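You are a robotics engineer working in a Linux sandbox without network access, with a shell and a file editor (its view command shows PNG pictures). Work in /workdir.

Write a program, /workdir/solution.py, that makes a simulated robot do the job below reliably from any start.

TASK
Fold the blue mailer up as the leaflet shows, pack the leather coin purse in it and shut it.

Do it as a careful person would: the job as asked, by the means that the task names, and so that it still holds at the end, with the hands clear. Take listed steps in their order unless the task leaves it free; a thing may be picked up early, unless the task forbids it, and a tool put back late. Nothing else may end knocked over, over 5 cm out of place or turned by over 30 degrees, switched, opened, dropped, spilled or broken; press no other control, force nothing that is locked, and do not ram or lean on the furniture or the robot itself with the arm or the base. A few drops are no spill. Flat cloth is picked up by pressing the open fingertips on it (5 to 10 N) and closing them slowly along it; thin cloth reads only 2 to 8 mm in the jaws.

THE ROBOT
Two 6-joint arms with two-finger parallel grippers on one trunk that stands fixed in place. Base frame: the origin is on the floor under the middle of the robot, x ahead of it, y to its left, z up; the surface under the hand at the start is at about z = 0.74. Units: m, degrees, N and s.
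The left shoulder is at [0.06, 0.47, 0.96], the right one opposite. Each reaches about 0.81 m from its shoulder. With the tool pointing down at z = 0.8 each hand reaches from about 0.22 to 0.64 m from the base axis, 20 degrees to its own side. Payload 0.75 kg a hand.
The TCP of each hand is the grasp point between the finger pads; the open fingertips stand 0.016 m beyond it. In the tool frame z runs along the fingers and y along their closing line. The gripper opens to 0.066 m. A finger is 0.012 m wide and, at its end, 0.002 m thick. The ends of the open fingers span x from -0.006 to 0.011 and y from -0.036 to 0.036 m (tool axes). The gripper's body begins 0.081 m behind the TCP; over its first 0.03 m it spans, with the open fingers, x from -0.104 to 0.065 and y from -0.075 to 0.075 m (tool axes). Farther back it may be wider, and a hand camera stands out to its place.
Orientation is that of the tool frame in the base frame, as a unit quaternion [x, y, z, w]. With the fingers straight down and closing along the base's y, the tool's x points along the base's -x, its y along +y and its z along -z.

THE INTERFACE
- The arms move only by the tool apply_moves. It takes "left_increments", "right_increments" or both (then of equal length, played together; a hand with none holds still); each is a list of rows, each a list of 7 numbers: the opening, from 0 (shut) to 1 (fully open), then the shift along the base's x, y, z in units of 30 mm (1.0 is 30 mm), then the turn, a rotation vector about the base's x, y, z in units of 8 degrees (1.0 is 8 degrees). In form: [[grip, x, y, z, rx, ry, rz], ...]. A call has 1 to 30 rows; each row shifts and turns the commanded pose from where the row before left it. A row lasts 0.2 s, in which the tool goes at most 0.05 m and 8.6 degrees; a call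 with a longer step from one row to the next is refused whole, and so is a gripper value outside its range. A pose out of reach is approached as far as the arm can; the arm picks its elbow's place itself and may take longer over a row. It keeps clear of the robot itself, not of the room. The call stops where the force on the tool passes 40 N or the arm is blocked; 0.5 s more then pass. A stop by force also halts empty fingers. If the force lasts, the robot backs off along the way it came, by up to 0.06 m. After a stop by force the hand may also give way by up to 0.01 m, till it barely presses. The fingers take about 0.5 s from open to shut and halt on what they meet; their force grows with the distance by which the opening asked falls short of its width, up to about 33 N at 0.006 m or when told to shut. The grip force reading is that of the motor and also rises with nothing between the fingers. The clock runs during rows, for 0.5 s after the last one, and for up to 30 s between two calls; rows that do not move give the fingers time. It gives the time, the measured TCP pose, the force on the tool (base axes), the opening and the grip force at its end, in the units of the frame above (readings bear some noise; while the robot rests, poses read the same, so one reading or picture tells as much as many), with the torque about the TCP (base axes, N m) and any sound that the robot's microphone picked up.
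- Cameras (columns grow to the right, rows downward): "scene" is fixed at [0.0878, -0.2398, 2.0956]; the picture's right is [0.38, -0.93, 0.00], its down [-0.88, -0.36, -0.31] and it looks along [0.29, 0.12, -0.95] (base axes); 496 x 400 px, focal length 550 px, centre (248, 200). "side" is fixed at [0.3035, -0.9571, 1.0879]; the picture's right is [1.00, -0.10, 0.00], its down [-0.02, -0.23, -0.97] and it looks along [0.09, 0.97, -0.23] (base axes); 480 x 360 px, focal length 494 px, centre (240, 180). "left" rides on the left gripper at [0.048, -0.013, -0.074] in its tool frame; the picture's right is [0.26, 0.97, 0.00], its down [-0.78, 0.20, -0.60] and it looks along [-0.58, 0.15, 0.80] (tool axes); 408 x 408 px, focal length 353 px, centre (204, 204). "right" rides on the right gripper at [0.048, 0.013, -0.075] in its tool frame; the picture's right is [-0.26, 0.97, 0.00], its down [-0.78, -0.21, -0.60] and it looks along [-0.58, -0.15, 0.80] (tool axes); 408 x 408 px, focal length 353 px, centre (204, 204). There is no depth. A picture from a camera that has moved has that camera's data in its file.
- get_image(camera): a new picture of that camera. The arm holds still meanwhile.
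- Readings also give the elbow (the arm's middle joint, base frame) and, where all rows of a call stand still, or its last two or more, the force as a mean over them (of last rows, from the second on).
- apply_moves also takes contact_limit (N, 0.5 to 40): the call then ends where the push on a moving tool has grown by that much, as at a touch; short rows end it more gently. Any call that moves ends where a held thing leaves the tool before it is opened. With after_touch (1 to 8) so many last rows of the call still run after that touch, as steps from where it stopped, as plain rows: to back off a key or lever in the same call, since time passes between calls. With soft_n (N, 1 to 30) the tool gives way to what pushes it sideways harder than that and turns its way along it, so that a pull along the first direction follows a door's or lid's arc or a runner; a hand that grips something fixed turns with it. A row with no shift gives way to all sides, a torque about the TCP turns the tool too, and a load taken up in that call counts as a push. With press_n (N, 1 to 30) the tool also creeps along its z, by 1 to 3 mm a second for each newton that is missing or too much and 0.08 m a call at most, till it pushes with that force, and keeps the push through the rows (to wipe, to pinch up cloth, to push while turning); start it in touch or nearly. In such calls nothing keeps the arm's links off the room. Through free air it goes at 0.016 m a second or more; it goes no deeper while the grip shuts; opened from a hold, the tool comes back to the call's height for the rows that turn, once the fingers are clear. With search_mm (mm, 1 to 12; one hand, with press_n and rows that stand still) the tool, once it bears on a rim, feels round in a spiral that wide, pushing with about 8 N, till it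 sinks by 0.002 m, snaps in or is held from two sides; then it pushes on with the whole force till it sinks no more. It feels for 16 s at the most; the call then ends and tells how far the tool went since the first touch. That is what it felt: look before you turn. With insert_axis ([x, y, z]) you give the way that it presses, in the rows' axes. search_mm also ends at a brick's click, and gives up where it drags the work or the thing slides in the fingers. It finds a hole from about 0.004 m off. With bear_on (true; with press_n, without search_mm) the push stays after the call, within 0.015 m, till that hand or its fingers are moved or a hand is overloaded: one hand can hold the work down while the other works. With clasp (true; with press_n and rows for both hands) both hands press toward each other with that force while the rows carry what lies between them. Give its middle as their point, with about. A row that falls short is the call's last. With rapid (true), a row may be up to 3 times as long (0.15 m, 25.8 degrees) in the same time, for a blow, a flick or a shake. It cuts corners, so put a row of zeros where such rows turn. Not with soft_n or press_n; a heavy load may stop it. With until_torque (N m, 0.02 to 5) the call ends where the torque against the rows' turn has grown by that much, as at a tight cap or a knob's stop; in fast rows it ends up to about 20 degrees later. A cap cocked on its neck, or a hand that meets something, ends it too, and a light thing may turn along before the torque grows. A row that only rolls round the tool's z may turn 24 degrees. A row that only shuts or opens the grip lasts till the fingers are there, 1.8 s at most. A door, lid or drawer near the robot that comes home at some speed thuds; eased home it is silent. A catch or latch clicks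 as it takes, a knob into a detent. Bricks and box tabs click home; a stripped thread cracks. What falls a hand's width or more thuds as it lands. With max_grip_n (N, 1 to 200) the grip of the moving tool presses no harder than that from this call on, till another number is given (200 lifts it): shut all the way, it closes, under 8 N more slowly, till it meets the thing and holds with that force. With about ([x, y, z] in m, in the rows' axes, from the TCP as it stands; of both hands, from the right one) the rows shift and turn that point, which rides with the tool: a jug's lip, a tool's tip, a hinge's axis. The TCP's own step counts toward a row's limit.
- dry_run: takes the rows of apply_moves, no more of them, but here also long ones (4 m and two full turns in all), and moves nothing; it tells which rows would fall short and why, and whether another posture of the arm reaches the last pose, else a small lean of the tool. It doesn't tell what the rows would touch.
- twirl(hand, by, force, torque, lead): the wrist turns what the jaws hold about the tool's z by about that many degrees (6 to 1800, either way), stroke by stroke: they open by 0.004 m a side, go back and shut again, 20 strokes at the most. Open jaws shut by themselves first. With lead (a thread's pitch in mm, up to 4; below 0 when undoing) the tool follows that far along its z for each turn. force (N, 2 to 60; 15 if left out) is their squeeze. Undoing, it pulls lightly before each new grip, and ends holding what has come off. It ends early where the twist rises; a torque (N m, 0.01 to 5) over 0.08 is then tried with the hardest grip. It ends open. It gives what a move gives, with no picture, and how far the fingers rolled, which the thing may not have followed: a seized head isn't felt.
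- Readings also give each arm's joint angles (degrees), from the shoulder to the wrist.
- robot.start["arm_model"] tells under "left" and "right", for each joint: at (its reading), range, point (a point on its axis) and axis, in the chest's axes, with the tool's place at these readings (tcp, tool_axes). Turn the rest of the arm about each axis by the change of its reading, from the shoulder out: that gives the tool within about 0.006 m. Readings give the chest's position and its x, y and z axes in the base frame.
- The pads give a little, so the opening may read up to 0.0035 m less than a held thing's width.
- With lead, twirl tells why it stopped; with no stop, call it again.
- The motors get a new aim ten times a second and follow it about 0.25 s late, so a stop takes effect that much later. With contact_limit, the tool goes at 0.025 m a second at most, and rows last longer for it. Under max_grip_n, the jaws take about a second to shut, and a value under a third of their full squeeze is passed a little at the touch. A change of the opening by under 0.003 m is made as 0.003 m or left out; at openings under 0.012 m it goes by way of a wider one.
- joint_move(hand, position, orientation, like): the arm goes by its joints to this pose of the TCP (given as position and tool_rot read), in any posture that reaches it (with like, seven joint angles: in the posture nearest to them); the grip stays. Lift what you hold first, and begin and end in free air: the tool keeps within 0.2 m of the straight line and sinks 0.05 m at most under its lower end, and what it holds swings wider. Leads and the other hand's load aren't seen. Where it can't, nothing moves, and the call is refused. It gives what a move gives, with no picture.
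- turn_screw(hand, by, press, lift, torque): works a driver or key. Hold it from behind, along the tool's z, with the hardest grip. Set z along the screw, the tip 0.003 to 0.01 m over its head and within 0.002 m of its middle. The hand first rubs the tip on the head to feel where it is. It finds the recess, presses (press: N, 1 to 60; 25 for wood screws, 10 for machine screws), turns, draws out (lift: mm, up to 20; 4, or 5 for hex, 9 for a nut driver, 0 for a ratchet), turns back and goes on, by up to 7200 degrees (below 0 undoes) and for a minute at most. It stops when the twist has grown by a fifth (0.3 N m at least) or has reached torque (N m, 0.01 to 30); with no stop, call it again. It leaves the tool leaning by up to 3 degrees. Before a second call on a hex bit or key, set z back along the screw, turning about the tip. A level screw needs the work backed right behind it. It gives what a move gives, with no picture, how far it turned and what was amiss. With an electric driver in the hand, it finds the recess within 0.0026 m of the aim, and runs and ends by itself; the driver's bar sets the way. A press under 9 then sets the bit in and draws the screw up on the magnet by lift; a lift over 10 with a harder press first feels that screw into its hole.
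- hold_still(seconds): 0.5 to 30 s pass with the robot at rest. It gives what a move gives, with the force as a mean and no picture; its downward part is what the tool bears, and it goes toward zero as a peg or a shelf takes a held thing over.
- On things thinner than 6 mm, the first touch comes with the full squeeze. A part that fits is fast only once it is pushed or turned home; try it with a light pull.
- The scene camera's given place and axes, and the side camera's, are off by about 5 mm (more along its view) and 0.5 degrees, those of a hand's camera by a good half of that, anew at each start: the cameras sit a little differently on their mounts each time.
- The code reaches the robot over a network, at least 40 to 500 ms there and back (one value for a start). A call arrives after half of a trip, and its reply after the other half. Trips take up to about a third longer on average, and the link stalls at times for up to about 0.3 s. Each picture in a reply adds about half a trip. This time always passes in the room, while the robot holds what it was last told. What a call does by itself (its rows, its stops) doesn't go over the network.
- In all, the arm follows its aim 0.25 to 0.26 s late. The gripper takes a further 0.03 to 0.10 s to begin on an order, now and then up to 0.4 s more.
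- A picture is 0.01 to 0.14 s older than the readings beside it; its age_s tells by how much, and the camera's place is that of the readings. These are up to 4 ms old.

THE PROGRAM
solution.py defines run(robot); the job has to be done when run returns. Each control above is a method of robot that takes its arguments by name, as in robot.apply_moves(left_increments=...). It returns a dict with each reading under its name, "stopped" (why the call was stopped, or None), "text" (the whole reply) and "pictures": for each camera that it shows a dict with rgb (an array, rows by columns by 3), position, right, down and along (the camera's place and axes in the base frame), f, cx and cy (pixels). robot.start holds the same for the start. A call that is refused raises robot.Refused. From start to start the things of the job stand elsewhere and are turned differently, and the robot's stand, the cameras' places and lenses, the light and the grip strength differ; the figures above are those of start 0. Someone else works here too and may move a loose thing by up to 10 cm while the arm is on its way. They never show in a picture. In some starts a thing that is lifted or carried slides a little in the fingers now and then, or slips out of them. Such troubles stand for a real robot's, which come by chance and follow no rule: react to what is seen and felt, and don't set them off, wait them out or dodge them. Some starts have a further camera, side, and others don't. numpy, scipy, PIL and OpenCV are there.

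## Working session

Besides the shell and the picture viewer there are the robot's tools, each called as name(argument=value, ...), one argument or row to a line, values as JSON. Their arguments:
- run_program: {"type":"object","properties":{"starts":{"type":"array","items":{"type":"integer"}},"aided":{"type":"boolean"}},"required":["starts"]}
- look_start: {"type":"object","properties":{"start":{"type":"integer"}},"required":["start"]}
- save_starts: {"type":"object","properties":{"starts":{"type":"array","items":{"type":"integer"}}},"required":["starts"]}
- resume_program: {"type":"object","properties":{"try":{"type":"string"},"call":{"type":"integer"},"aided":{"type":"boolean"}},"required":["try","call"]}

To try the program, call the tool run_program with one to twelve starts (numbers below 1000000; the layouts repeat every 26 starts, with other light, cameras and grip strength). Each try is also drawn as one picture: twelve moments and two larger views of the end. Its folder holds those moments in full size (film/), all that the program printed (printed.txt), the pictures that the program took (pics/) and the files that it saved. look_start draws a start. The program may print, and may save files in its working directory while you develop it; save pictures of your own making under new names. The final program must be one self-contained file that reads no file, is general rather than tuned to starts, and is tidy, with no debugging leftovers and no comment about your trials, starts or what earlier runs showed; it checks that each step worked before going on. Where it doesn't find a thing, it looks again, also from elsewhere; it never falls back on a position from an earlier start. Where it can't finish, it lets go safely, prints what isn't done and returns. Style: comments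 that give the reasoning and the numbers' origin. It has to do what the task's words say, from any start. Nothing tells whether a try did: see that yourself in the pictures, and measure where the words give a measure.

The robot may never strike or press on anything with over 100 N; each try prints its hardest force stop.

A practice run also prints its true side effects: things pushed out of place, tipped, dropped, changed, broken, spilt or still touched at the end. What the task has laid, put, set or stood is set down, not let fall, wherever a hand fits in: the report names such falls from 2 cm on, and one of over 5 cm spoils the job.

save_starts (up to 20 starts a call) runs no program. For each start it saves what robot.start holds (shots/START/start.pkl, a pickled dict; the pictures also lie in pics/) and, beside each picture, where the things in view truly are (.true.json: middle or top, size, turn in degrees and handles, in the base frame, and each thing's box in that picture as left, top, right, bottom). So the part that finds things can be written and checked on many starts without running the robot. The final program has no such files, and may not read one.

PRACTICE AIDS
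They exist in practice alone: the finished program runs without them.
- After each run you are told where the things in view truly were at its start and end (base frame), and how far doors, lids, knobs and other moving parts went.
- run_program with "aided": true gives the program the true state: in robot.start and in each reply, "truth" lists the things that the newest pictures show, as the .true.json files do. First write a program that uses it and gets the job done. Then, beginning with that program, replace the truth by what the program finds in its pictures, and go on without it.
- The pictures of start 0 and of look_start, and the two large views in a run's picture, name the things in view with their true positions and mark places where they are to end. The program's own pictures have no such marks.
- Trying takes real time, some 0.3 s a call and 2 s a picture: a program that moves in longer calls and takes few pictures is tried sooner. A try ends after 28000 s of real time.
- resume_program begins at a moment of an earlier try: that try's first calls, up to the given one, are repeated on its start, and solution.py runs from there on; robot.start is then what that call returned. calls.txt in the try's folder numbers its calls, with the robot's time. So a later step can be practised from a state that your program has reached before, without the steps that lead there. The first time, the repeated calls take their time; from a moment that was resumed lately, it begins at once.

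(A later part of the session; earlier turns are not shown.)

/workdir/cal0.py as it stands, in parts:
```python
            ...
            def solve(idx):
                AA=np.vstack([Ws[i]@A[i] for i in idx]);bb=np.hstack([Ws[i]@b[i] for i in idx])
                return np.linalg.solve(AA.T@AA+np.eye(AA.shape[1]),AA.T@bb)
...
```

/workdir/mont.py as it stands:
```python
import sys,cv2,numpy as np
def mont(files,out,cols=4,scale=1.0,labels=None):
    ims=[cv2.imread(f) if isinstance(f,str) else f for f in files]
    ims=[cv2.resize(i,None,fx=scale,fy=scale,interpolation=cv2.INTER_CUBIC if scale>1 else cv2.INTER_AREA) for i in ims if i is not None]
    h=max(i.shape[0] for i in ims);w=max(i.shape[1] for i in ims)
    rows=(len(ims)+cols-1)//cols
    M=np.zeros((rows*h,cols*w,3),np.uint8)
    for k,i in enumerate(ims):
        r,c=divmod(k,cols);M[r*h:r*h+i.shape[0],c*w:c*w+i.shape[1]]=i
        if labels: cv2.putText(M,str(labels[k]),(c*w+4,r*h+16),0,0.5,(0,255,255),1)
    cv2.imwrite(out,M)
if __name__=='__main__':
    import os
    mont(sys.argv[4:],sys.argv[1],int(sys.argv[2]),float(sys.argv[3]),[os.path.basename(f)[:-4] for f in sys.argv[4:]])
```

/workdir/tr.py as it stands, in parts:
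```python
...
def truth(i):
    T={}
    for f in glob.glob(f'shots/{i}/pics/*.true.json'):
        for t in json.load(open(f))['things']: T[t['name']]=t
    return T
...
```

View /workdir/v/a.png

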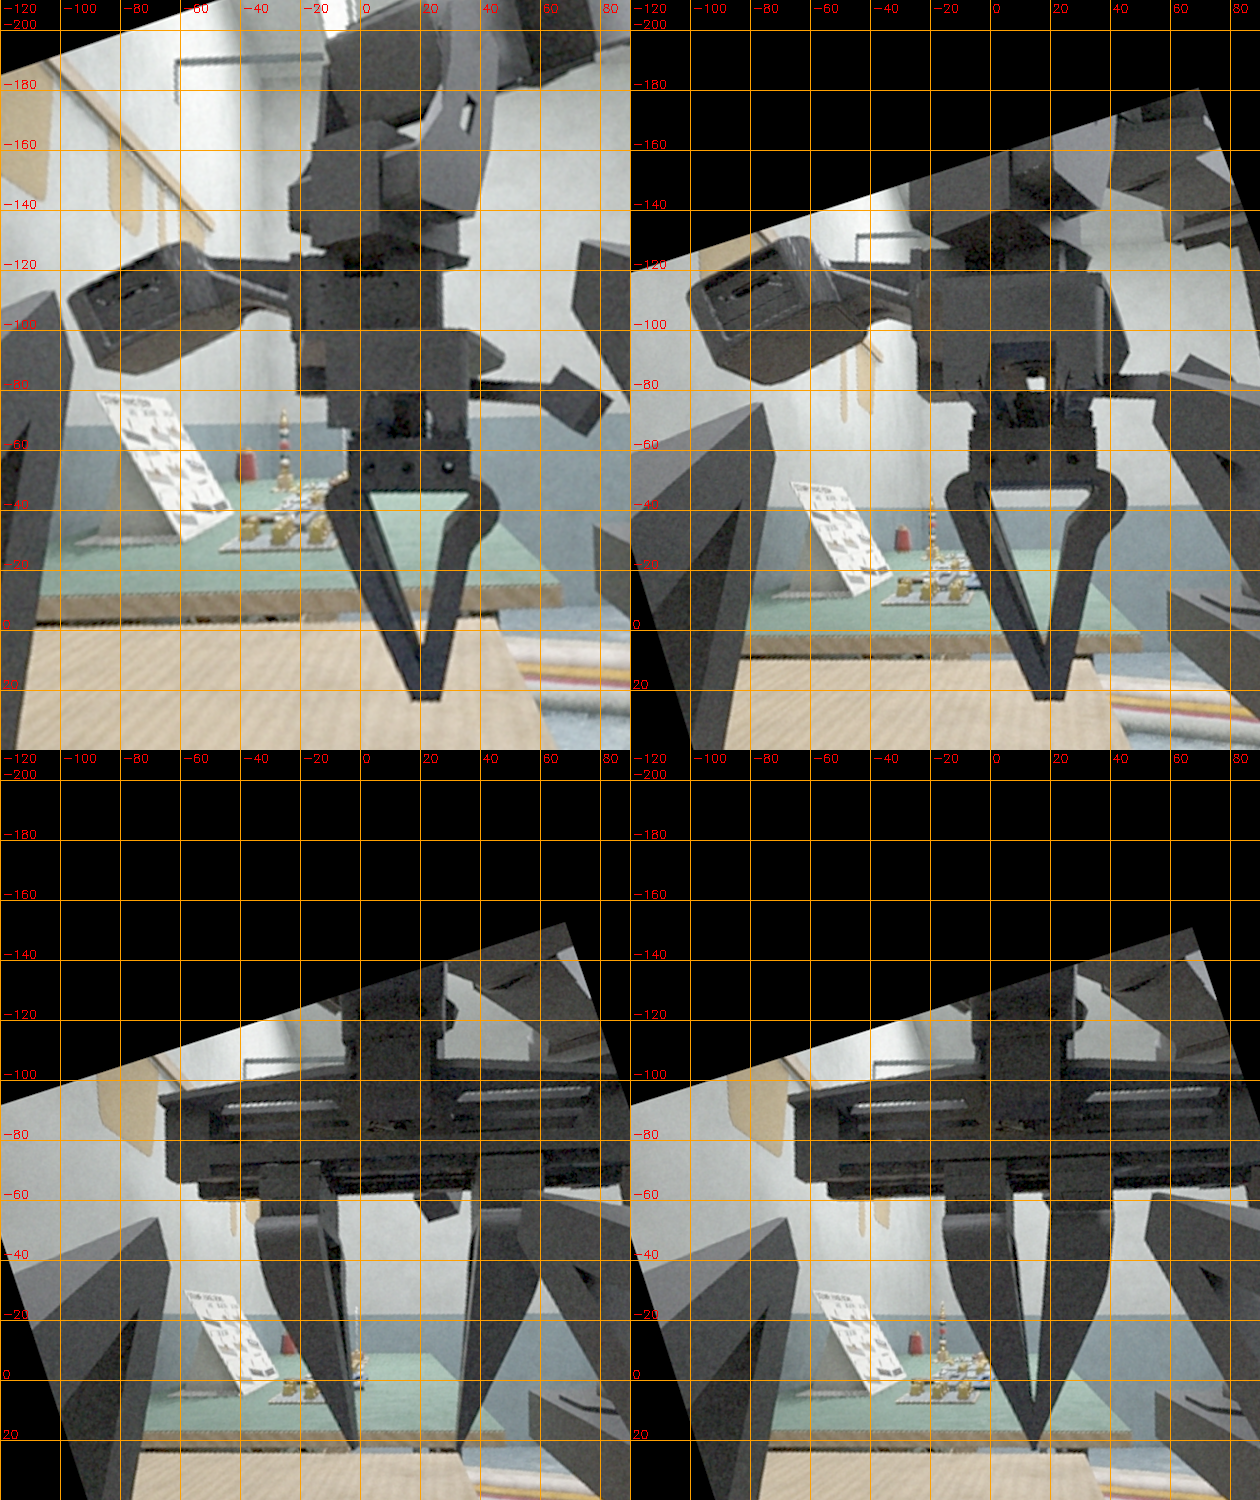

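```bash
cd /workdir; mkdir -p src; cat > src/a_arm.py <<'E'
import numpy as np
import cv2
from scipy.ndimage import map_coordinates
from scipy.spatial.transform import Rotation

# Lengths are in mm throughout; only the calls to the robot use metres.
HANDS = ("left", "right")
SIDE = {"left": -1, "right": 1}       # the end of the mailer that each hand is nearer to
TABLE = 740.0
UP = np.array([0.0, 0.0, 1.0])
TIP = np.array([5.0, 0.0, 16.0])      # middle of the shut fingertips, tool frame
OPEN = 66.0
JOINTS = [0, 1, 3, 4, 5, 6]           # the third of the seven readings is a dummy


def unit(v):
    v = np.asarray(v, float)
    return v / np.linalg.norm(v)


def turn(rotvec):
    return cv2.Rodrigues(np.asarray(rotvec, float))[0]


def rotvec(matrix):
    return Rotation.from_matrix(matrix).as_rotvec()


def axes(z, x_hint):
    """Tool orientation with the fingers along z and the camera's side towards x_hint."""
    z = unit(z)
    x = unit(np.asarray(x_hint, float) - z * (z @ x_hint))
    return np.column_stack([x, np.cross(z, x), z])


def sind(a):
    return np.sin(np.radians(a))


def cosd(a):
    return np.cos(np.radians(a))


class Arm:
    def __init__(self, start, name):
        self.name = name
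        model = start["arm_model"][name]
        chest = np.array([0.0, 0.0, start["chest position"][2]]) * 1000
        self.q_model = np.radians(model["at"])[JOINTS]
        self.points = np.array(model["point"])[JOINTS] * 1000 + chest
        self.axes = np.array([unit(model["axis"][j]) for j in JOINTS])
        self.limits = np.radians(model["range"])[JOINTS]
        self.tool = Rotation.from_matrix(np.array(model["tool_axes"]).T).as_matrix()
        self.tip = np.array(model["tcp"]) * 1000 + chest + self.tool @ TIP
        self.offset = np.zeros(6)     # true joint angles minus the read ones
        # How far the command has to lead a joint that turns up (row 0) or down (row 1).
        self.lead = np.radians([[0.25, 1.4, -0.3, 0.3, 0.6, 0.8], [-0.25, -1.0, -1.6, -0.3, -0.1, -0.8]])
        self.read(start)
        self.forget_command()
        self.gap = OPEN

    def forward(self, q, jacobian=False):
        R, t = np.eye(3), np.zeros(3)
        points, directions = np.zeros((6, 3)), np.zeros((6, 3))
        for j in range(6):
            points[j], directions[j] = R @ self.points[j] + t, R @ self.axes[j]
            R = R @ turn(self.axes[j] * (q[j] - self.q_model[j]))
            t = points[j] - R @ self.points[j]
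        p, R = R @ self.tip + t, R @ self.tool
        if jacobian:
            return p, R, np.vstack([np.cross(directions, p - points).T, directions.T])
        return p, R

    def inverse(self, p, R, q):
        scale = np.array([1, 1, 1, 200, 200, 200.0])
        q = q.copy()
        for _ in range(60):
            p1, R1, J = self.forward(q, True)
            error = np.r_[p - p1, rotvec(R @ R1.T)] * scale
            if np.abs(error).max() < 0.01:
                break
            J = J * scale[:, None]
            step = np.linalg.solve(J.T @ J + 4 * np.eye(6), J.T @ error)
            q += step * min(1, 0.3 / np.abs(step).max())
        return q

    def read(self, reply):
        R = Rotation.from_quat(reply[self.name + "_tool_rot"]).as_matrix()
        p = np.array(reply[self.name + "_position"]) * 1000 + R @ TIP
        self.q = self.inverse(p, R, np.radians(reply[self.name + "_joint angles"])[JOINTS])
        self.force = np.array(reply[self.name + "_wrist_force"])
        self.width = reply[self.name + "_width"] * 1000

    def forget_command(self):
        self.command = self.forward(self.q)
        self.aim = self.q.copy()
        self.way = np.zeros(6)
        self.anchor = self.q.copy()

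    def pose(self):
        return self.forward(self.q + self.offset)

    def goal(self):
        return self.forward(self.aim + self.offset)

    def lead_now(self):
        return self.lead.mean(0) + self.way * (self.lead[0] - self.lead[1]) / 2

    def row(self, p, R, gap):
        """The row that brings the true fingertips to (p, R)."""
        self.aim = self.inverse(p, R, self.aim + self.offset) - self.offset
        # Play of 0.05 degrees keeps the lead from flipping on a joint that barely moves.
        play = np.radians(0.05)
        moved = np.abs(self.aim - self.anchor) > play
        self.way[moved] = np.sign(self.aim - self.anchor)[moved]
        self.anchor = np.clip(self.anchor, self.aim - play, self.aim + play)
        p1, R1 = self.forward(self.aim + self.lead_now())
        p0, R0 = self.command
        shift = ((p1 - R1 @ TIP) - (p0 - R0 @ TIP)) / 30
        spin = np.degrees(rotvec(R1 @ R0.T)) / 8
        scale = min(1, 1.6 / (np.linalg.norm(shift) + 1e-9), 1.05 / (np.linalg.norm(spin) + 1e-9))
        R1 = turn(np.radians(spin * scale * 8)) @ R0
        self.command = (p0 - R0 @ TIP + shift * scale * 30 + R1 @ TIP, R1)
        self.gap = gap
        return [float(v) for v in (gap / OPEN, *shift * scale, *spin * scale)]

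    def learn(self):
        """After a free move, what is left of the error goes into the lead for that direction."""
        error = np.clip(self.aim - self.q, -0.02, 0.02)
        for j in range(6):
            if self.way[j]:
                k = 0 if self.way[j] > 0 else 1
                self.lead[k, j] += 0.7 * error[j]
                self.lead[1 - k, j] += 0.2 * error[j]
        self.anchor = self.q.copy()


def glide(start, end, step=20.0, degrees=5.0):
    """Evenly spaced (tip, orientation, gap) from start, exclusive, to end."""
    (p0, R0, _), (p1, R1, gap) = start, end
    spin = rotvec(R1 @ R0.T)
    n = int(max(1, np.ceil(np.linalg.norm(p1 - p0) / step), np.ceil(np.degrees(np.linalg.norm(spin)) / degrees)))
    return [(p0 + (p1 - p0) * k / n, turn(spin * k / n) @ R0, gap) for k in range(1, n + 1)]


class Rig:
    def __init__(self, robot):
        self.robot = robot
        self.arm = {h: Arm(robot.start, h) for h in HANDS}
        self.reply = robot.start

    def path(self, hand, stops, step):
        arm = self.arm[hand]
        last, rows = (*arm.goal(), arm.gap), []
        for stop in stops:
            stop = tuple(stop) + (None,) * (3 - len(stop))
            stop = (np.asarray(stop[0], float),) + tuple(b if a is None else a for a, b in zip(stop[1:], last[1:]))
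            rows += glide(last, stop, step)
            last = stop
        return rows

    def move(self, step=20.0, wait=0, limit=None, **stops):
        """Take the hands through their lists of (tip[, orientation[, gap]]); False if the robot stopped."""
        paths = {h: self.path(h, s, step) for h, s in stops.items()}
        n = max(map(len, paths.values())) + wait
        for first in range(0, n, 30):
            args = {h + "_increments": [self.arm[h].row(*path[min(k, len(path) - 1)])
                                        for k in range(first, min(n, first + 30))] for h, path in paths.items()}
            if limit:
                args["contact_limit"] = limit
            self.reply = self.robot.apply_moves(**args)
            for arm in self.arm.values():
                arm.read(self.reply)
            if self.reply["stopped"]:
                for h in paths:
                    self.arm[h].forget_command()
                return False
        return True

    def settle(self, tolerance=0.7, rounds=4, **stops):
        """A free move that is repeated until the readings agree with the last stop."""
        self.move(wait=1, **stops)
        for _ in range(rounds):
            off = {h: [self.arm[h].goal()] for h in stops
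                   if np.linalg.norm(self.arm[h].pose()[0] - self.arm[h].goal()[0]) > tolerance}
            if not off:
                break
            for h in off:
                self.arm[h].learn()
            self.move(wait=1, **off)

    def picture(self, camera):
        return self.robot.get_image(camera=camera)["pictures"][camera]
E
cat > src/dev.py <<'E'


# ---------------- development only
import pickle, os, sys
np.set_printoptions(suppress=True, linewidth=200, precision=1)
class Spy:
    def __init__(s, robot, n=0):
        s.robot = robot; s.start = robot.start; s.Refused = robot.Refused; s.n = n; s.log = []
        s.truth = {t['name'].replace('blue mailer ', ''): t for t in robot.start.get('truth', [])}
        s.out = open('out.txt', 'w')
    def __getattr__(s, name):
        def f(**kw):
            r = getattr(s.robot, name)(**kw); s.n += 1
            for t in r.get('truth', []): s.truth[t['name'].replace('blue mailer ', '')] = t
            s.fresh = [t['name'].replace('blue mailer ', '') for t in r.get('truth', [])]
            if r.get('stopped'): s.say('STOP', r['stopped'][:110])
            if 'sound' in r['text'] or 'heard' in r['text']: s.say('SOUND', [l for l in r['text'].split('\n') if 'sound' in l or 'heard' in l])
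            s.log.append((s.n, name, kw, r))
            return r
        return f
    def say(s, *a):
        print(s.n, *a, file=s.out, flush=True)
    def angles(s):
        ab = lambda n: ''.join(w[0] for w in n.split()).upper() if n != 'lid' else 'LID'
        return ' '.join(f"{ab(n)}={t['now']:.0f}" for n, t in sorted(s.truth.items()) if 'now' in t and abs(t['now']) >= 1 and n in s.fresh)
    def box(s):
        t = s.truth['blue mailer']; return np.array(t['centre']) * 1000, t['yaw'], t.get('tilt')
E
cat > e4.py <<'E'
def run(robot):
    sp=Spy(robot);g=Rig(sp)
    g.arm['left'].offset=np.radians([-0.47,0.2,-1.0,0.35,1.4,-1.47])
    g.arm['right'].offset=np.radians([0.3,-0.6,0.6,0.11,-2.1,3.84])
    c,yaw,_=sp.box();B=turn([0,0,np.radians(yaw)]);c[2]=TABLE
    W=lambda *a:c+B@np.array(a,float)
    def st(h,tag=''):
        a=g.arm[h];p,R=a.pose();sp.say(tag,h,B.T@(p-c),'goal',B.T@(a.goal()[0]-c),'F',B.T@a.force,sp.angles(),sp.box())
    RR=B@axes([-sind(25),0,-cosd(25)],[0,-1,0]);RL=B@axes([sind(40),0,-cosd(40)],[0,-1,0])
    g.settle(right=[(W(40,0,100),RR,0),(W(40,0,12),)],left=[(W(-200,25,100),RL,0),(W(-200,25,12),)])
    st('right');st('left')
    for z in(8,6,4,2,0,-2,-4,-6):
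        g.move(right=[(W(40,0,z),)]);st('right')
    for z in(8,6,4,2,1,0,-1,-2):
        g.move(left=[(W(-200,25,z),)]);st('left')
    g.picture('scene');g.picture('side')
    for u in range(-196,-178,2):
        g.move(left=[(W(u,25,-1),)]);st('left')
    g.picture('left')
    for z in(1,3,5,8,11,15,20):
        g.move(left=[(W(-178+z*0.4,25,z),)]);st('left')
    g.picture('left');g.picture('side')
E
cat src/a_arm.py src/dev.py e4.py > solution.py
```

```text
(no output)
```

run_program(
  starts=[17],
  aided=true,
)

```text
start 17: the program ran to its end; ended at 35 s after 41 calls; force stops 0; side effects: pk mailer is still touched; pk mailer left inner is still touched; picture: runs/007_start17/film.png
truly, at the start (base frame, m): blue mailer middle [0.351, 0.014, 0.741], turned -87.0 degrees; leather coin purse middle [0.529, -0.206, 0.752], turned -82.0 degrees; blue mailer inside top [0.355, 0.014, 0.742], turned -87.0 degrees; blue mailer right inner wall middle [0.36, -0.149, 0.741], turned to 0.0 degrees (shut 90.0, open 0.0); blue mailer right wall top middle [0.358, -0.124, 0.741], turned to 0.0 degrees (shut 90.0, open 0.0); blue mailer right outer wall middle [0.357, -0.097, 0.741], turned to -0.0 degrees (shut 90.0, open 0.0); blue mailer right back ear middle [0.43, -0.088, 0.741], turned to 0.0 degrees (shut 90.0, open 0.0); blue mailer right front ear middle [0.283, -0.096, 0.741], turned to -0.0 degrees (shut 90.0, open 0.0); blue mailer left front ear middle [0.272, 0.116, 0.741], turned to -0.0 degrees (shut 90.0, open 0.0); blue mailer right lid wing middle [0.506, -0.072, 0.741], turned to 0.0 degrees (shut 90.0, open 0.0); blue mailer left outer wall middle [0.345, 0.125, 0.741], turned to -0.0 degrees (shut 90.0, open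 0.0); blue mailer front wall middle [0.276, 0.01, 0.741], turned to -0.0 degrees (shut 90.0, open 0.0); blue mailer left wall top middle [0.343, 0.151, 0.741], turned to 0.0 degrees (shut 90.0, open 0.0); blue mailer left inner wall middle [0.342, 0.177, 0.741], turned to 0.0 degrees (shut 90.0, open 0.0); blue mailer left back ear middle [0.418, 0.124, 0.741], turned to 0.0 degrees (shut 90.0, open 0.0); blue mailer back wall middle [0.426, 0.018, 0.741], turned to -0.0 degrees (shut 90.0, open 0.0)
truly, at the end (base frame, m): blue mailer middle [0.359, 0.015, 0.741], turned -90.0 degrees; leather coin purse middle [0.529, -0.206, 0.752], turned -82.0 degrees; blue mailer inside top [0.363, 0.015, 0.742], turned -90.0 degrees; blue mailer left inner wall middle [0.359, 0.177, 0.75], turned to 11.5 degrees (shut 90.0, open 0.0); blue mailer left wall top middle [0.359, 0.152, 0.742], turned to 7.8 degrees (shut 90.0, open 0.0); blue mailer right outer wall middle [0.36, -0.096, 0.741], turned to 0.1 degrees (shut 90.0, open 0.0); blue mailer back wall middle [0.435, 0.015, 0.741], turned to 0.0 degrees (shut 90.0, open 0.0); blue mailer left outer wall middle [0.359, 0.126, 0.741], turned to -0.0 degrees (shut 90.0, open 0.0); blue mailer front wall middle [0.285, 0.015, 0.741], turned to 0.0 degrees (shut 90.0, open 0.0); blue mailer right wall top middle [0.36, -0.123, 0.741], turned to -0.0 degrees (shut 90.0, open 0.0); blue mailer right back ear middle [0.433, -0.091, 0.741], turned to 0.0 degrees (shut 90.0, open 0.0); blue mailer right front ear middle [0.286, -0.091, 0.741], turned to 0.0 degrees (shut 90.0, open 0.0); blue mailer left back ear middle [0.433, 0.121, 0.741], turned to 0.0 degrees (shut 90.0, open 0.0); blue mailer right inner wall middle [0.36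, -0.148, 0.741], turned to -0.0 degrees (shut 90.0, open 0.0); blue mailer left front ear middle [0.286, 0.121, 0.741], turned to 0.0 degrees (shut 90.0, open 0.0); blue mailer lid middle [0.508, 0.015, 0.741], turned to -0.0 degrees (shut 90.0, open 0.0)
truly, parts that move: blue mailer right inner wall turns from 90 (shut) to 0 (open) degrees: 0 at the start, 0 to 0 on the way, -0 at the end; blue mailer right wall top turns from 90 (shut) to 0 (open) degrees: 0 at the start, 0 to 0 on the way, -0 at the end; blue mailer right outer wall turns from 90 (shut) to 0 (open) degrees: -0 at the start, -0 to 0.1 on the way, 0.1 at the end; blue mailer right back ear turns from 90 (shut) to 0 (open) degrees: 0 at the start, 0 to 0 on the way, 0 at the end; blue mailer right front ear turns from 90 (shut) to 0 (open) degrees: -0 at the start, -0 to -0 on the way, 0 at the end; blue mailer left front ear turns from 90 (shut) to 0 (open) degrees: -0 at the start, -0 to -0 on the way, 0 at the end; blue mailer right lid wing turns from 90 (shut) to 0 (open) degrees: 0 at the start, 0 to 0 on the way, 0 at the end; blue mailer left outer wall turns from 90 (shut) to 0 (open) degrees: -0 at the start, -0 to -0 on the way, -0 at the end
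```

```bash
cd /workdir; R=$(ls -td runs/* | head -1); echo $R; cat $R/out.txt
```

```text
runs/007_start17
4  right [39.9  0.  11.5] goal [40. -0. 12.] F [-8.6  8.5 -8.2]  (array([351.,  14., 741.]), -87.0, 0)
4  left [-199.9   25.5   11.8] goal [-200.   25.   12.] F [-4.  -7.3  4.9]  (array([351.,  14., 741.]), -87.0, 0)
5  right [40.9 -2.4  6.3] goal [40. -0.  8.] F [ 6.2 -5.8  5.6]  (array([351.,  14., 741.]), -87.0, 0)
6  right [40.5 -2.4  6.2] goal [40. -0.  6.] F [ 6.4 -4.5  7.8]  (array([351.,  14., 741.]), -87.0, 0)
7  right [39.6 -1.7  6. ] goal [40. -0.  4.] F [ 6.4 -3.3 14.1]  (array([351.,  15., 741.]), -87.0, 0)
8  right [38.  -0.2  6.2] goal [40. -0.  2.] F [ 9.4 -8.9  9. ]  (array([353.,  16., 741.]), -87.0, 0)
9  right [37.4  0.3  6.1] goal [40. -0. -0.] F [10.2 -8.5 11. ]  (array([353.,  17., 741.]), -87.0, 0)
10  right [36.7  1.   5.9] goal [40. -0. -2.] F [10.  -8.  13.2]  (array([354.,  18., 741.]), -87.0, 0)
11  right [35.9  1.5  6.1] goal [40. -0. -4.] F [ 8.7 -7.7 15.3]  (array([354.,  18., 741.]), -87.0, 0)
12  right [35.6  2.   6. ] goal [40. -0. -6.] F [ 9.  -7.9 16.8]  (array([355.,  19., 741.]), -87.0, 0)
13  left [-198.8   26.3    8.1] goal [-200.   25.    8.] F [-3.9 -7.6  6.5]  (array([355.,  19., 741.]), -87.0, 0)
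14  left [-198.7   26.4    6.3] goal [-200.   25.    6.] F [-3.4 -7.4  6.6]  (array([355.,  19., 741.]), -87.0, 0)
15  left [-198.6   26.4    5. ] goal [-200.   25.    4.] F [-3.5 -5.5  6.1]  (array([355.,  19., 741.]), -87.0, 0)
16  left [-198.2   26.8    3.3] goal [-200.   25.    2.] F [-4.2 -4.5  6.3]  (array([355.,  20., 741.]), -87.0, 0)
17  left [-198.4   26.6    2.7] goal [-200.   25.    1.] F [-4.7 -8.1  8.9]  (array([355.,  20., 741.]), -87.0, 0)
18  left [-198.3   26.7    2.6] goal [-200.   25.   -0.] F [-5.5 -7.7 10.7]  (array([355.,  20., 741.]), -87.0, 0)
19  left [-197.8   27.1    2.5] goal [-200.   25.   -1.] F [-7.2 -6.9 11.6]  (array([355.,  20., 741.]), -87.0, 0)
20  left [-197.6   27.3    2.5] goal [-200.   25.   -2.] F [-6.  -6.5 15. ]  (array([355.,  20., 741.]), -87.0, 0)
23  left [-196.6   28.     2.5] goal [-196.   25.   -1.] F [-11.3  -8.8  15.6]  (array([355.,  20., 741.]), -87.0, 0)
24  left [-195.4   28.3    2.6] goal [-194.   25.   -1.] F [-12.9  -8.8  13.6]  (array([355.,  20., 741.]), -87.0, 0)
25  left [-194.1   28.8    2.6] goal [-192.   25.   -1.] F [-14.   -7.9  16.6]  (array([355.,  20., 741.]), -87.0, 0)
26  left [-192.1   29.4    2.8] goal [-190.   25.   -1.] F [-13.6  -9.5  14.4]  (array([355.,  20., 741.]), -87.0, 0)
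27  left [-190.6   31.1    2.7] goal [-188.   25.   -1.] F [-14.   -6.6  14.7]  (array([355.,  20., 741.]), -87.0, 0)
28  left [-190.4   31.9    2.6] goal [-186.   25.   -1.] F [-15.4  -5.7  13.1]  (array([355.,  20., 741.]), -87.0, 0)
29  left [-189.5   32.4    2.6] goal [-184.   25.   -1.] F [-14.7  -6.2  11.6]  (array([356.,  20., 741.]), -88.0, 0)
30  left [-187.9   32.8    2.6] goal [-182.   25.   -1.] F [-15.1  -6.6  13.3]  (array([357.,  18., 741.]), -88.0, 0)
31  left [-186.1   33.6    2.4] goal [-180.   25.   -1.] F [-16.4  -7.3  14. ]  (array([358.,  17., 741.]), -89.0, 0)
33  left [-185.1   34.     2.6] goal [-177.6   25.     1. ] F [-14.6  -0.   -3.2]  (array([359.,  16., 741.]), -89.0, 0)
34  left [-185.1   33.5    2.5] goal [-176.8   25.     3. ] F [-14.4   1.   -6.5]  (array([359.,  16., 741.]), -89.0, 0)
35  left [-185.1   32.6    2.8] goal [-176.   25.    5.] F [-13.9   2.8  -9.1]  (array([359.,  16., 741.]), -89.0, 0)
36  left [-184.5   32.7    5.8] goal [-174.8   25.     8. ] F [-15.4   1.8  -8.2] LIW=1 (array([359.,  16., 741.]), -89.0, 0)
37  left [-184.    33.3    8.9] goal [-173.6   25.    11. ] F [-15.9   0.5  -8.4] LIW=3 LWT=2 (array([359.,  15., 741.]), -90.0, 0)
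38  left [-183.1   33.3   12.7] goal [-172.   25.   15.] F [-18.3  -2.   -5.6] LIW=6 LWT=4 (array([359.,  15., 741.]), -90.0, 0)
39  left [-181.    34.6   19.3] goal [-170.   25.   20.] F [-19.4  -3.   -2.7] LIW=11 LWT=8 (array([359.,  15., 741.]), -90.0, 0)
```

```bash
cd /workdir; python3 - <<'E'
s=open('src/a_arm.py').read()
s=s.replace('''        self.read(start)
        self.forget_command()
        self.gap = OPEN
''','''        self.read(start)
        self.forget_command()
        self.gap = OPEN
        self.push = np.zeros(3)       # force that the fingertips are to exert, N
''')
s=s.replace('''        p1, R1 = self.forward(self.aim + self.lead_now())
''','''        torque = self.forward(self.aim, True)[2][:3].T @ self.push / 1000
        p1, R1 = self.forward(self.aim + self.lead_now() + torque / STIFFNESS)
''')
s=s.replace('''JOINTS = [0''','''STIFFNESS = np.array([150.0, 280.0, 280.0, 25.0, 80.0, 25.0])   # of the joints, N m / rad
JOINTS = [0''')
open('src/a_arm.py','w').write(s)
E
cat > e5.py <<'E'
def run(robot):
    sp=Spy(robot);g=Rig(sp)
    L=g.arm['left'];Rr=g.arm['right']
    L.offset=np.radians([-0.47,0.2,-1.0,0.35,1.4,-1.47])
    Rr.offset=np.radians([0.3,-0.6,0.6,0.11,-2.1,3.84])
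    def F():
        c,yaw,_=sp.box();c[2]=TABLE;return c,turn([0,0,np.radians(yaw)])
    def W(*a):
        c,B=F();return c+B@np.array(a,float)
    def st(h,tag=''):
        c,B=F();a=g.arm[h];p,R=a.pose();sp.say(tag,h[0],B.T@(p-c),'goal',B.T@(a.goal()[0]-c),'F',B.T@a.force,sp.angles(),*sp.box())
    B=F()[1]
    RR=B@axes([-sind(25),0,-cosd(25)],[0,-1,0]);RL=B@axes([sind(40),0,-cosd(40)],[0,-1,0])
    g.settle(right=[(W(30,0,100),RR,0),(W(30,0,15),)],left=[(W(-200,25,100),RL,0),(W(-200,25,12),)])
    g.move(right=[(W(30,0,5),)],step=3);st('right')
    for f in(5,10,15,20):
        Rr.push=-f*UP;g.move(right=[Rr.goal()]);st('right')
    g.move(left=[(W(-200,25,2),),(W(-184,25,2),)],step=3);st('left')
    L.push=B@[4,0,0];g.move(left=[L.goal()]);st('left')
    g.move(left=[(W(-183,25,10),),(W(-180,25,20),)],step=3);st('left')
    L.push=0*UP
    g.move(left=[(W(-165,25,18),),(W(-140,25,10),),(W(-125,25,10),)],step=3);st('left')
    g.picture('side')
    for a in(30,50,70,90):
        g.move(left=[(W(-87-38*cosd(a),25,1+38*sind(a)),)],step=3);st('left',a)
    g.picture('side');g.picture('scene')
    g.move(left=[(W(-150,25,38),)],step=5,wait=3);st('left','rel')
    g.move(left=[L.goal()],wait=20);st('left','rel')
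    for a in(90,105,120,135):
        g.move(left=[(W(-87-38*cosd(a),25,1+38*sind(a)),)],step=3);st('left',a)
        g.move(left=[(W(-150,25,38),)],step=5,wait=3);st('left','rel')
    g.picture('side');g.picture('scene')
E
cat src/a_arm.py src/dev.py e5.py > solution.py
```

```text
(no output)
```

run_program(
  starts=[17],
  aided=true,
)

```text
start 17: the program ran to its end; ended at 82 s after 34 calls; force stops 0; side effects: pk mailer is still touched; picture: runs/008_start17/film.png
truly, at the start (base frame, m): blue mailer middle [0.351, 0.014, 0.741], turned -87.0 degrees; leather coin purse middle [0.529, -0.206, 0.752], turned -82.0 degrees; blue mailer inside top [0.355, 0.014, 0.742], turned -87.0 degrees; blue mailer right inner wall middle [0.36, -0.149, 0.741], turned to 0.0 degrees (shut 90.0, open 0.0); blue mailer right wall top middle [0.358, -0.124, 0.741], turned to 0.0 degrees (shut 90.0, open 0.0); blue mailer right outer wall middle [0.357, -0.097, 0.741], turned to -0.0 degrees (shut 90.0, open 0.0); blue mailer right back ear middle [0.43, -0.088, 0.741], turned to 0.0 degrees (shut 90.0, open 0.0); blue mailer right front ear middle [0.283, -0.096, 0.741], turned to -0.0 degrees (shut 90.0, open 0.0); blue mailer left front ear middle [0.272, 0.116, 0.741], turned to -0.0 degrees (shut 90.0, open 0.0); blue mailer right lid wing middle [0.506, -0.072, 0.741], turned to 0.0 degrees (shut 90.0, open 0.0); blue mailer left outer wall middle [0.345, 0.125, 0.741], turned to -0.0 degrees (shut 90.0, open 0.0); blue mailer front wall middle [0.276, 0.01, 0.741], turned to -0.0 degrees (shut 90.0, open 0.0); blue mailer left wall top middle [0.343, 0.151, 0.741], turned to 0.0 degrees (shut 90.0, open 0.0); blue mailer left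 inner wall middle [0.342, 0.177, 0.741], turned to 0.0 degrees (shut 90.0, open 0.0); blue mailer left back ear middle [0.418, 0.124, 0.741], turned to 0.0 degrees (shut 90.0, open 0.0); blue mailer back wall middle [0.426, 0.018, 0.741], turned to -0.0 degrees (shut 90.0, open 0.0)
truly, at the end (base frame, m): blue mailer middle [0.351, 0.013, 0.741], turned -87.0 degrees; leather coin purse middle [0.529, -0.206, 0.752], turned -82.0 degrees; blue mailer inside top [0.355, 0.013, 0.742], turned -87.0 degrees; blue mailer left inner wall middle [0.342, 0.176, 0.741], turned to -0.0 degrees (shut 90.0, open 0.0); blue mailer left wall top middle [0.344, 0.151, 0.741], turned to -0.0 degrees (shut 90.0, open 0.0); blue mailer right outer wall middle [0.357, -0.098, 0.741], turned to 0.0 degrees (shut 90.0, open 0.0); blue mailer left outer wall middle [0.345, 0.124, 0.741], turned to 0.0 degrees (shut 90.0, open 0.0); blue mailer back wall middle [0.426, 0.017, 0.741], turned to 0.0 degrees (shut 90.0, open 0.0); blue mailer front wall middle [0.277, 0.009, 0.741], turned to 0.0 degrees (shut 90.0, open 0.0); blue mailer left back ear middle [0.419, 0.123, 0.741], turned to 0.0 degrees (shut 90.0, open 0.0); blue mailer right back ear middle [0.43, -0.089, 0.741], turned to 0.0 degrees (shut 90.0, open 0.0); blue mailer right wall top middle [0.359, -0.124, 0.741], turned to -0.0 degrees (shut 90.0, open 0.0); blue mailer right front ear middle [0.283, -0.097, 0.741], turned to 0.0 degrees (shut 90.0, open 0.0); blue mailer left front ear middle [0.272, 0.115, 0.741], turned to 0.0 degrees (shut 90.0, open 0.0); blue mailer right inner wall middle [0.36, -0.15, 0.741], turned to -0.0 degrees (shut 90.0, open 0.0); blue mailer lid middle [0.5, 0.021, 0.741], turned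 to -0.0 degrees (shut 90.0, open 0.0)
truly, parts that move: blue mailer right inner wall turns from 90 (shut) to 0 (open) degrees: 0 at the start, 0 to 0 on the way, -0 at the end; blue mailer right wall top turns from 90 (shut) to 0 (open) degrees: 0 at the start, 0 to 0 on the way, -0 at the end; blue mailer right outer wall turns from 90 (shut) to 0 (open) degrees: -0 at the start, -0 to -0 on the way, 0 at the end; blue mailer right back ear turns from 90 (shut) to 0 (open) degrees: 0 at the start, 0 to 0 on the way, 0 at the end; blue mailer right front ear turns from 90 (shut) to 0 (open) degrees: -0 at the start, -0 to -0 on the way, 0 at the end; blue mailer left front ear turns from 90 (shut) to 0 (open) degrees: -0 at the start, -0 to -0 on the way, 0 at the end; blue mailer right lid wing turns from 90 (shut) to 0 (open) degrees: 0 at the start, 0 to 0 on the way, 0 at the end; blue mailer left outer wall turns from 90 (shut) to 0 (open) degrees: -0 at the start, -0 to -0 on the way, 0 at the end
```

```bash
cd /workdir; R=$(ls -td runs/* | head -1); echo $R; cat $R/out.txt; python3 mont.py v/a.png 3 1.2 $(ls $R/pics/*.png | tail -5)
```

```text
runs/008_start17
6  r [30.6 -1.   6.3] goal [30. -0.  5.] F [ 0.7 -1.8  7.7]  [351.  14. 741.] -87.0 0
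7  r [30.5 -0.8  6. ] goal [30. -0.  5.] F [ 0.4 -2.5 12.1]  [351.  14. 741.] -87.0 0
8  r [30.5 -0.8  5.9] goal [30. -0.  5.] F [-7.1  4.8 17.9]  [351.  14. 741.] -87.0 0
9  r [30.5 -0.7  6. ] goal [30. -0.  5.] F [-4.2  1.2 20.5]  [351.  14. 741.] -87.0 0
10  r [30.5 -0.7  6. ] goal [30. -0.  5.] F [-8.4  3.  24. ]  [351.  14. 741.] -87.0 0
11  l [-186.4   28.1    2.6] goal [-184.   25.    2.] F [-11.1  -7.1  10.4]  [351.  14. 741.] -87.0 0
12  l [-184.6   28.2    2.8] goal [-184.   25.    2.] F [-14.3  -6.7   9.4]  [351.  14. 741.] -87.0 0
13  l [-176.8   22.9   20. ] goal [-180.   25.   20.] F [ 2.4  4.9 -9.4]  [351.  14. 741.] -87.0 0
14  l [-124.4   24.6    8.9] goal [-125.   25.   10.] F [-7.3 -6.2  5.2]  [351.  14. 741.] -87.0 0
16 30 l [-118.1   25.3   19.1] goal [-119.9   25.    20. ] F [ 0.2  2.5 -7.5]  [351.  14. 741.] -87.0 0
17 50 l [-110.    25.9   28.2] goal [-111.4   25.    30.1] F [-1.6 -0.6 -8.3]  [351.  14. 741.] -87.0 0
18 70 l [-99.2  24.8  34.7] goal [-100.    25.    36.7] F [-1.  -1.4 -8. ]  [351.  14. 741.] -87.0 0
19 90 l [-86.5  24.9  38. ] goal [-87.  25.  39.] F [-7.4 -7.3  4.4]  [351.  14. 741.] -87.0 0
22 rel l [-149.8   23.2   39.3] goal [-150.   25.   38.] F [ 6.1  7.8 -9.1]  [351.  14. 741.] -87.0 0
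23 rel l [-150.1   22.8   39.7] goal [-150.   25.   38.] F [ 5.1  6.6 -7.3]  [351.  14. 741.] -87.0 0
24 90 l [-86.4  23.8  36.4] goal [-87.  25.  39.] F [-7.4 -7.2  5.7]  [351.  14. 741.] -87.0 0
25 rel l [-149.5   20.7   37.4] goal [-150.   25.   38.] F [ 6.7  8.4 -9.4]  [351.  14. 741.] -87.0 0
26 105 l [-76.3  22.2  35.9] goal [-77.2  25.   37.7] F [-8.5 -7.7  4.8]  [351.  14. 741.] -87.0 0
27 rel l [-148.6   20.1   39.1] goal [-150.   25.   38.] F [ 6.3  7.6 -7.8]  [351.  14. 741.] -87.0 0
28 120 l [-67.2  20.2  32.5] goal [-69.   25.1  33.9] F [-8.5 -7.1  5.1]  [351.  13. 741.] -87.0 0
29 rel l [-148.2   17.4   38.7] goal [-150.   25.   38.] F [ 6.2  8.3 -9.7]  [351.  13. 741.] -87.0 0
31 135 l [-59.5  18.2  27.5] goal [-60.1  25.   27.9] F [-7.6 -6.8  4.4]  [351.  13. 741.] -87.0 0
32 rel l [-150.4   16.6   39.8] goal [-150.   25.   38.] F [ 6.4  8.4 -9.5]  [351.  13. 741.] -87.0 0
```

View /workdir/v/a.png

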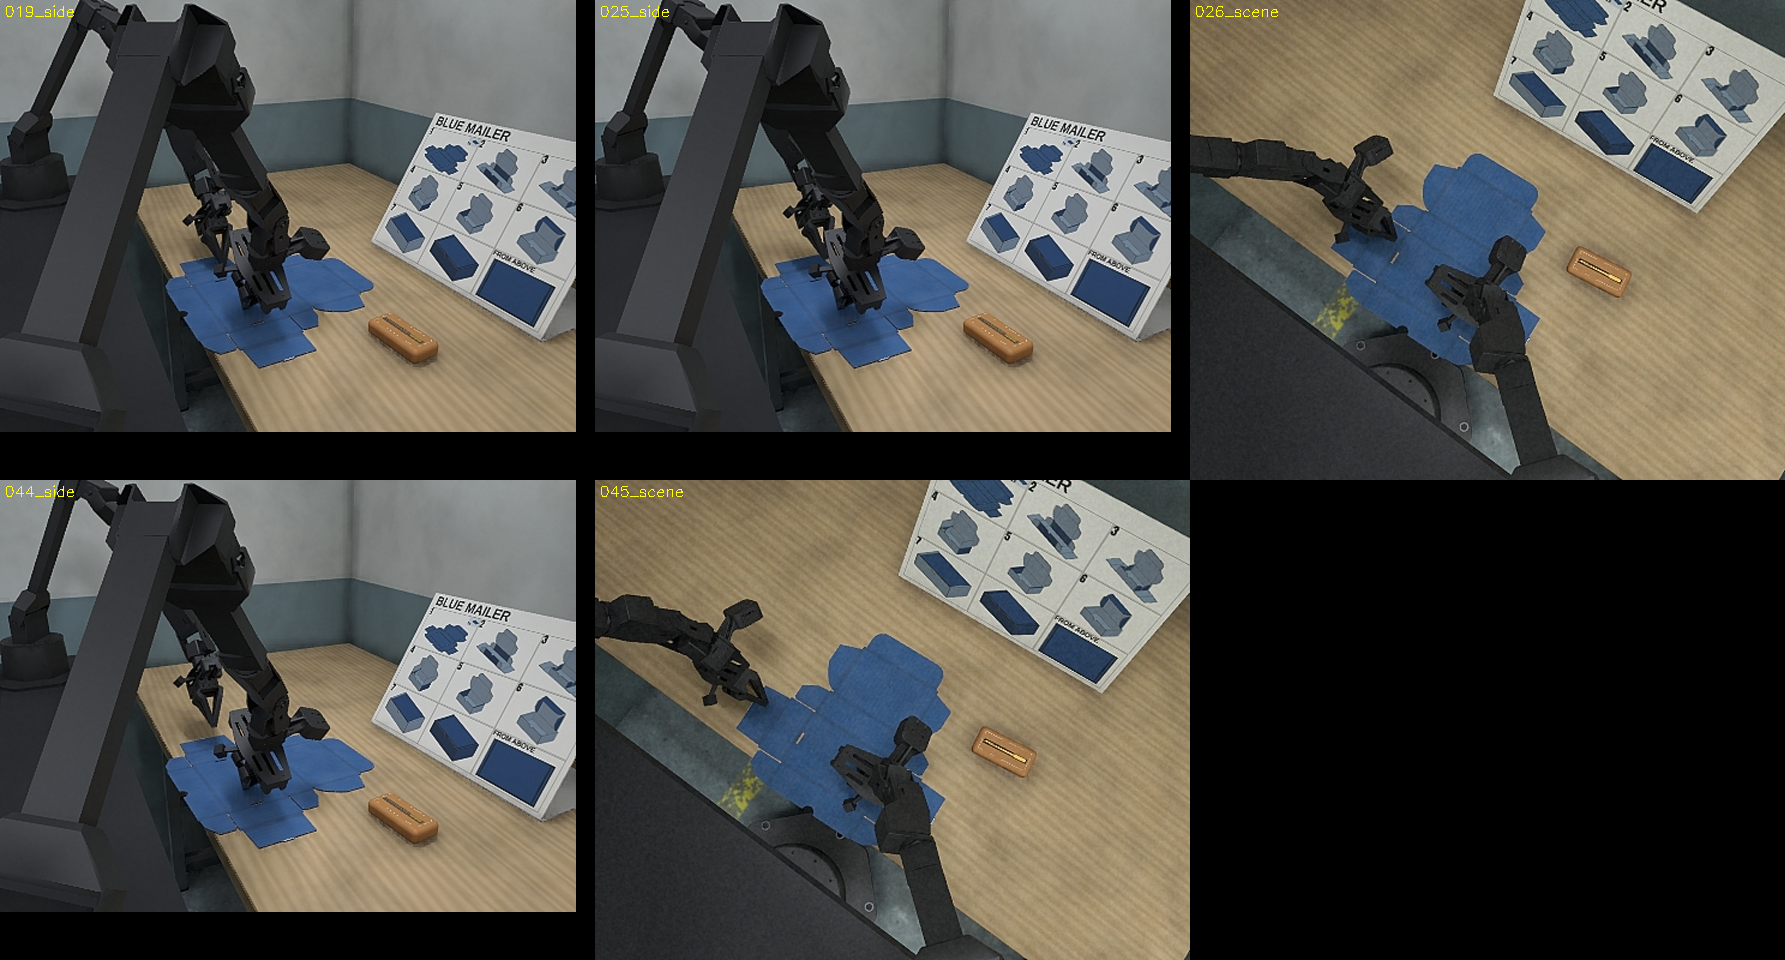

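```bash
cd /workdir; cat > e6.py <<'E'
def run(robot):
    sp=Spy(robot);g=Rig(sp)
    L=g.arm['left']
    RL=axes([0,-sind(40),-cosd(40)],[-1,0,0]);P=np.array([375,160,800.])
    def st(tag=''):
        qc=L.inverse(*L.command,L.q)
        sp.say(tag,L.pose()[0]-L.goal()[0],'q-aim',np.degrees(L.q-L.aim),'q-cmd',np.degrees(L.q-qc),L.way,np.degrees(L.q))
    g.settle(left=[(P,RL,0)]);st()
    for step in(3,3,3,3,20,20,20,20):
        g.move(left=[(P+[0,-80,-10],)],step=step);st(step)
        g.move(left=[(P,)],step=step+2,wait=3);st(step)
E
cat src/a_arm.py src/dev.py e6.py > solution.py
```

```text
(no output)
```

run_program(
  starts=[17],
)

```text
start 17: the program ran to its end; ended at 64 s after 20 calls; force stops 0; side effects: none; picture: runs/009_start17/film.png
truly, at the start (base frame, m): blue mailer middle [0.351, 0.014, 0.741], turned -87.0 degrees; leather coin purse middle [0.529, -0.206, 0.752], turned -82.0 degrees; blue mailer inside top [0.355, 0.014, 0.742], turned -87.0 degrees; blue mailer right inner wall middle [0.36, -0.149, 0.741], turned to 0.0 degrees (shut 90.0, open 0.0); blue mailer right wall top middle [0.358, -0.124, 0.741], turned to 0.0 degrees (shut 90.0, open 0.0); blue mailer right outer wall middle [0.357, -0.097, 0.741], turned to -0.0 degrees (shut 90.0, open 0.0); blue mailer right back ear middle [0.43, -0.088, 0.741], turned to 0.0 degrees (shut 90.0, open 0.0); blue mailer right front ear middle [0.283, -0.096, 0.741], turned to -0.0 degrees (shut 90.0, open 0.0); blue mailer left front ear middle [0.272, 0.116, 0.741], turned to -0.0 degrees (shut 90.0, open 0.0); blue mailer right lid wing middle [0.506, -0.072, 0.741], turned to 0.0 degrees (shut 90.0, open 0.0); blue mailer left outer wall middle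 [0.345, 0.125, 0.741], turned to -0.0 degrees (shut 90.0, open 0.0); blue mailer front wall middle [0.276, 0.01, 0.741], turned to -0.0 degrees (shut 90.0, open 0.0); blue mailer left wall top middle [0.343, 0.151, 0.741], turned to 0.0 degrees (shut 90.0, open 0.0); blue mailer left inner wall middle [0.342, 0.177, 0.741], turned to 0.0 degrees (shut 90.0, open 0.0); blue mailer left back ear middle [0.418, 0.124, 0.741], turned to 0.0 degrees (shut 90.0, open 0.0); blue mailer back wall middle [0.426, 0.018, 0.741], turned to -0.0 degrees (shut 90.0, open 0.0)
truly, at the end (base frame, m): blue mailer middle [0.351, 0.014, 0.741], turned -87.0 degrees; leather coin purse middle [0.529, -0.206, 0.752], turned -82.0 degrees; blue mailer inside top [0.355, 0.014, 0.742], turned -87.0 degrees; blue mailer left inner wall middle [0.342, 0.177, 0.741], turned to 0.0 degrees (shut 90.0, open 0.0); blue mailer left wall top middle [0.343, 0.151, 0.741], turned to 0.0 degrees (shut 90.0, open 0.0); blue mailer left outer wall middle [0.345, 0.125, 0.741], turned to -0.0 degrees (shut 90.0, open 0.0); blue mailer left back ear middle [0.418, 0.124, 0.741], turned to 0.0 degrees (shut 90.0, open 0.0); blue mailer left front ear middle [0.272, 0.116, 0.741], turned to -0.0 degrees (shut 90.0, open 0.0); blue mailer left lid wing middle [0.496, 0.116, 0.741], turned to 0.0 degrees (shut 90.0, open 0.0); blue mailer back wall middle [0.426, 0.018, 0.741], turned to -0.0 degrees (shut 90.0, open 0.0); blue mailer lid middle [0.499, 0.022, 0.741], turned to -0.0 degrees (shut 90.0, open 0.0); blue mailer front wall middle [0.276, 0.01, 0.741], turned to -0.0 degrees (shut 90.0, open 0.0); blue mailer tuck flap middle [0.569, 0.025, 0.741], turned to -0.0 degrees (shut 90.0, open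 0.0); blue mailer right inner wall middle [0.36, -0.149, 0.741], turned to 0.0 degrees (shut 90.0, open 0.0); blue mailer right back ear middle [0.43, -0.088, 0.741], turned to 0.0 degrees (shut 90.0, open 0.0); blue mailer right wall top middle [0.358, -0.124, 0.741], turned to 0.0 degrees (shut 90.0, open 0.0)
truly, parts that move: blue mailer right inner wall turns from 90 (shut) to 0 (open) degrees: 0 at the start, 0 to 0 on the way, 0 at the end; blue mailer right wall top turns from 90 (shut) to 0 (open) degrees: 0 at the start, 0 to 0 on the way, 0 at the end; blue mailer right outer wall turns from 90 (shut) to 0 (open) degrees: -0 at the start, -0 to -0 on the way, -0 at the end; blue mailer right back ear turns from 90 (shut) to 0 (open) degrees: 0 at the start, 0 to 0 on the way, 0 at the end; blue mailer right front ear turns from 90 (shut) to 0 (open) degrees: -0 at the start, -0 to -0 on the way, -0 at the end; blue mailer left front ear turns from 90 (shut) to 0 (open) degrees: -0 at the start, -0 to -0 on the way, -0 at the end; blue mailer right lid wing turns from 90 (shut) to 0 (open) degrees: 0 at the start, 0 to 0 on the way, 0 at the end; blue mailer left outer wall turns from 90 (shut) to 0 (open) degrees: -0 at the start, -0 to -0 on the way, -0 at the end
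```

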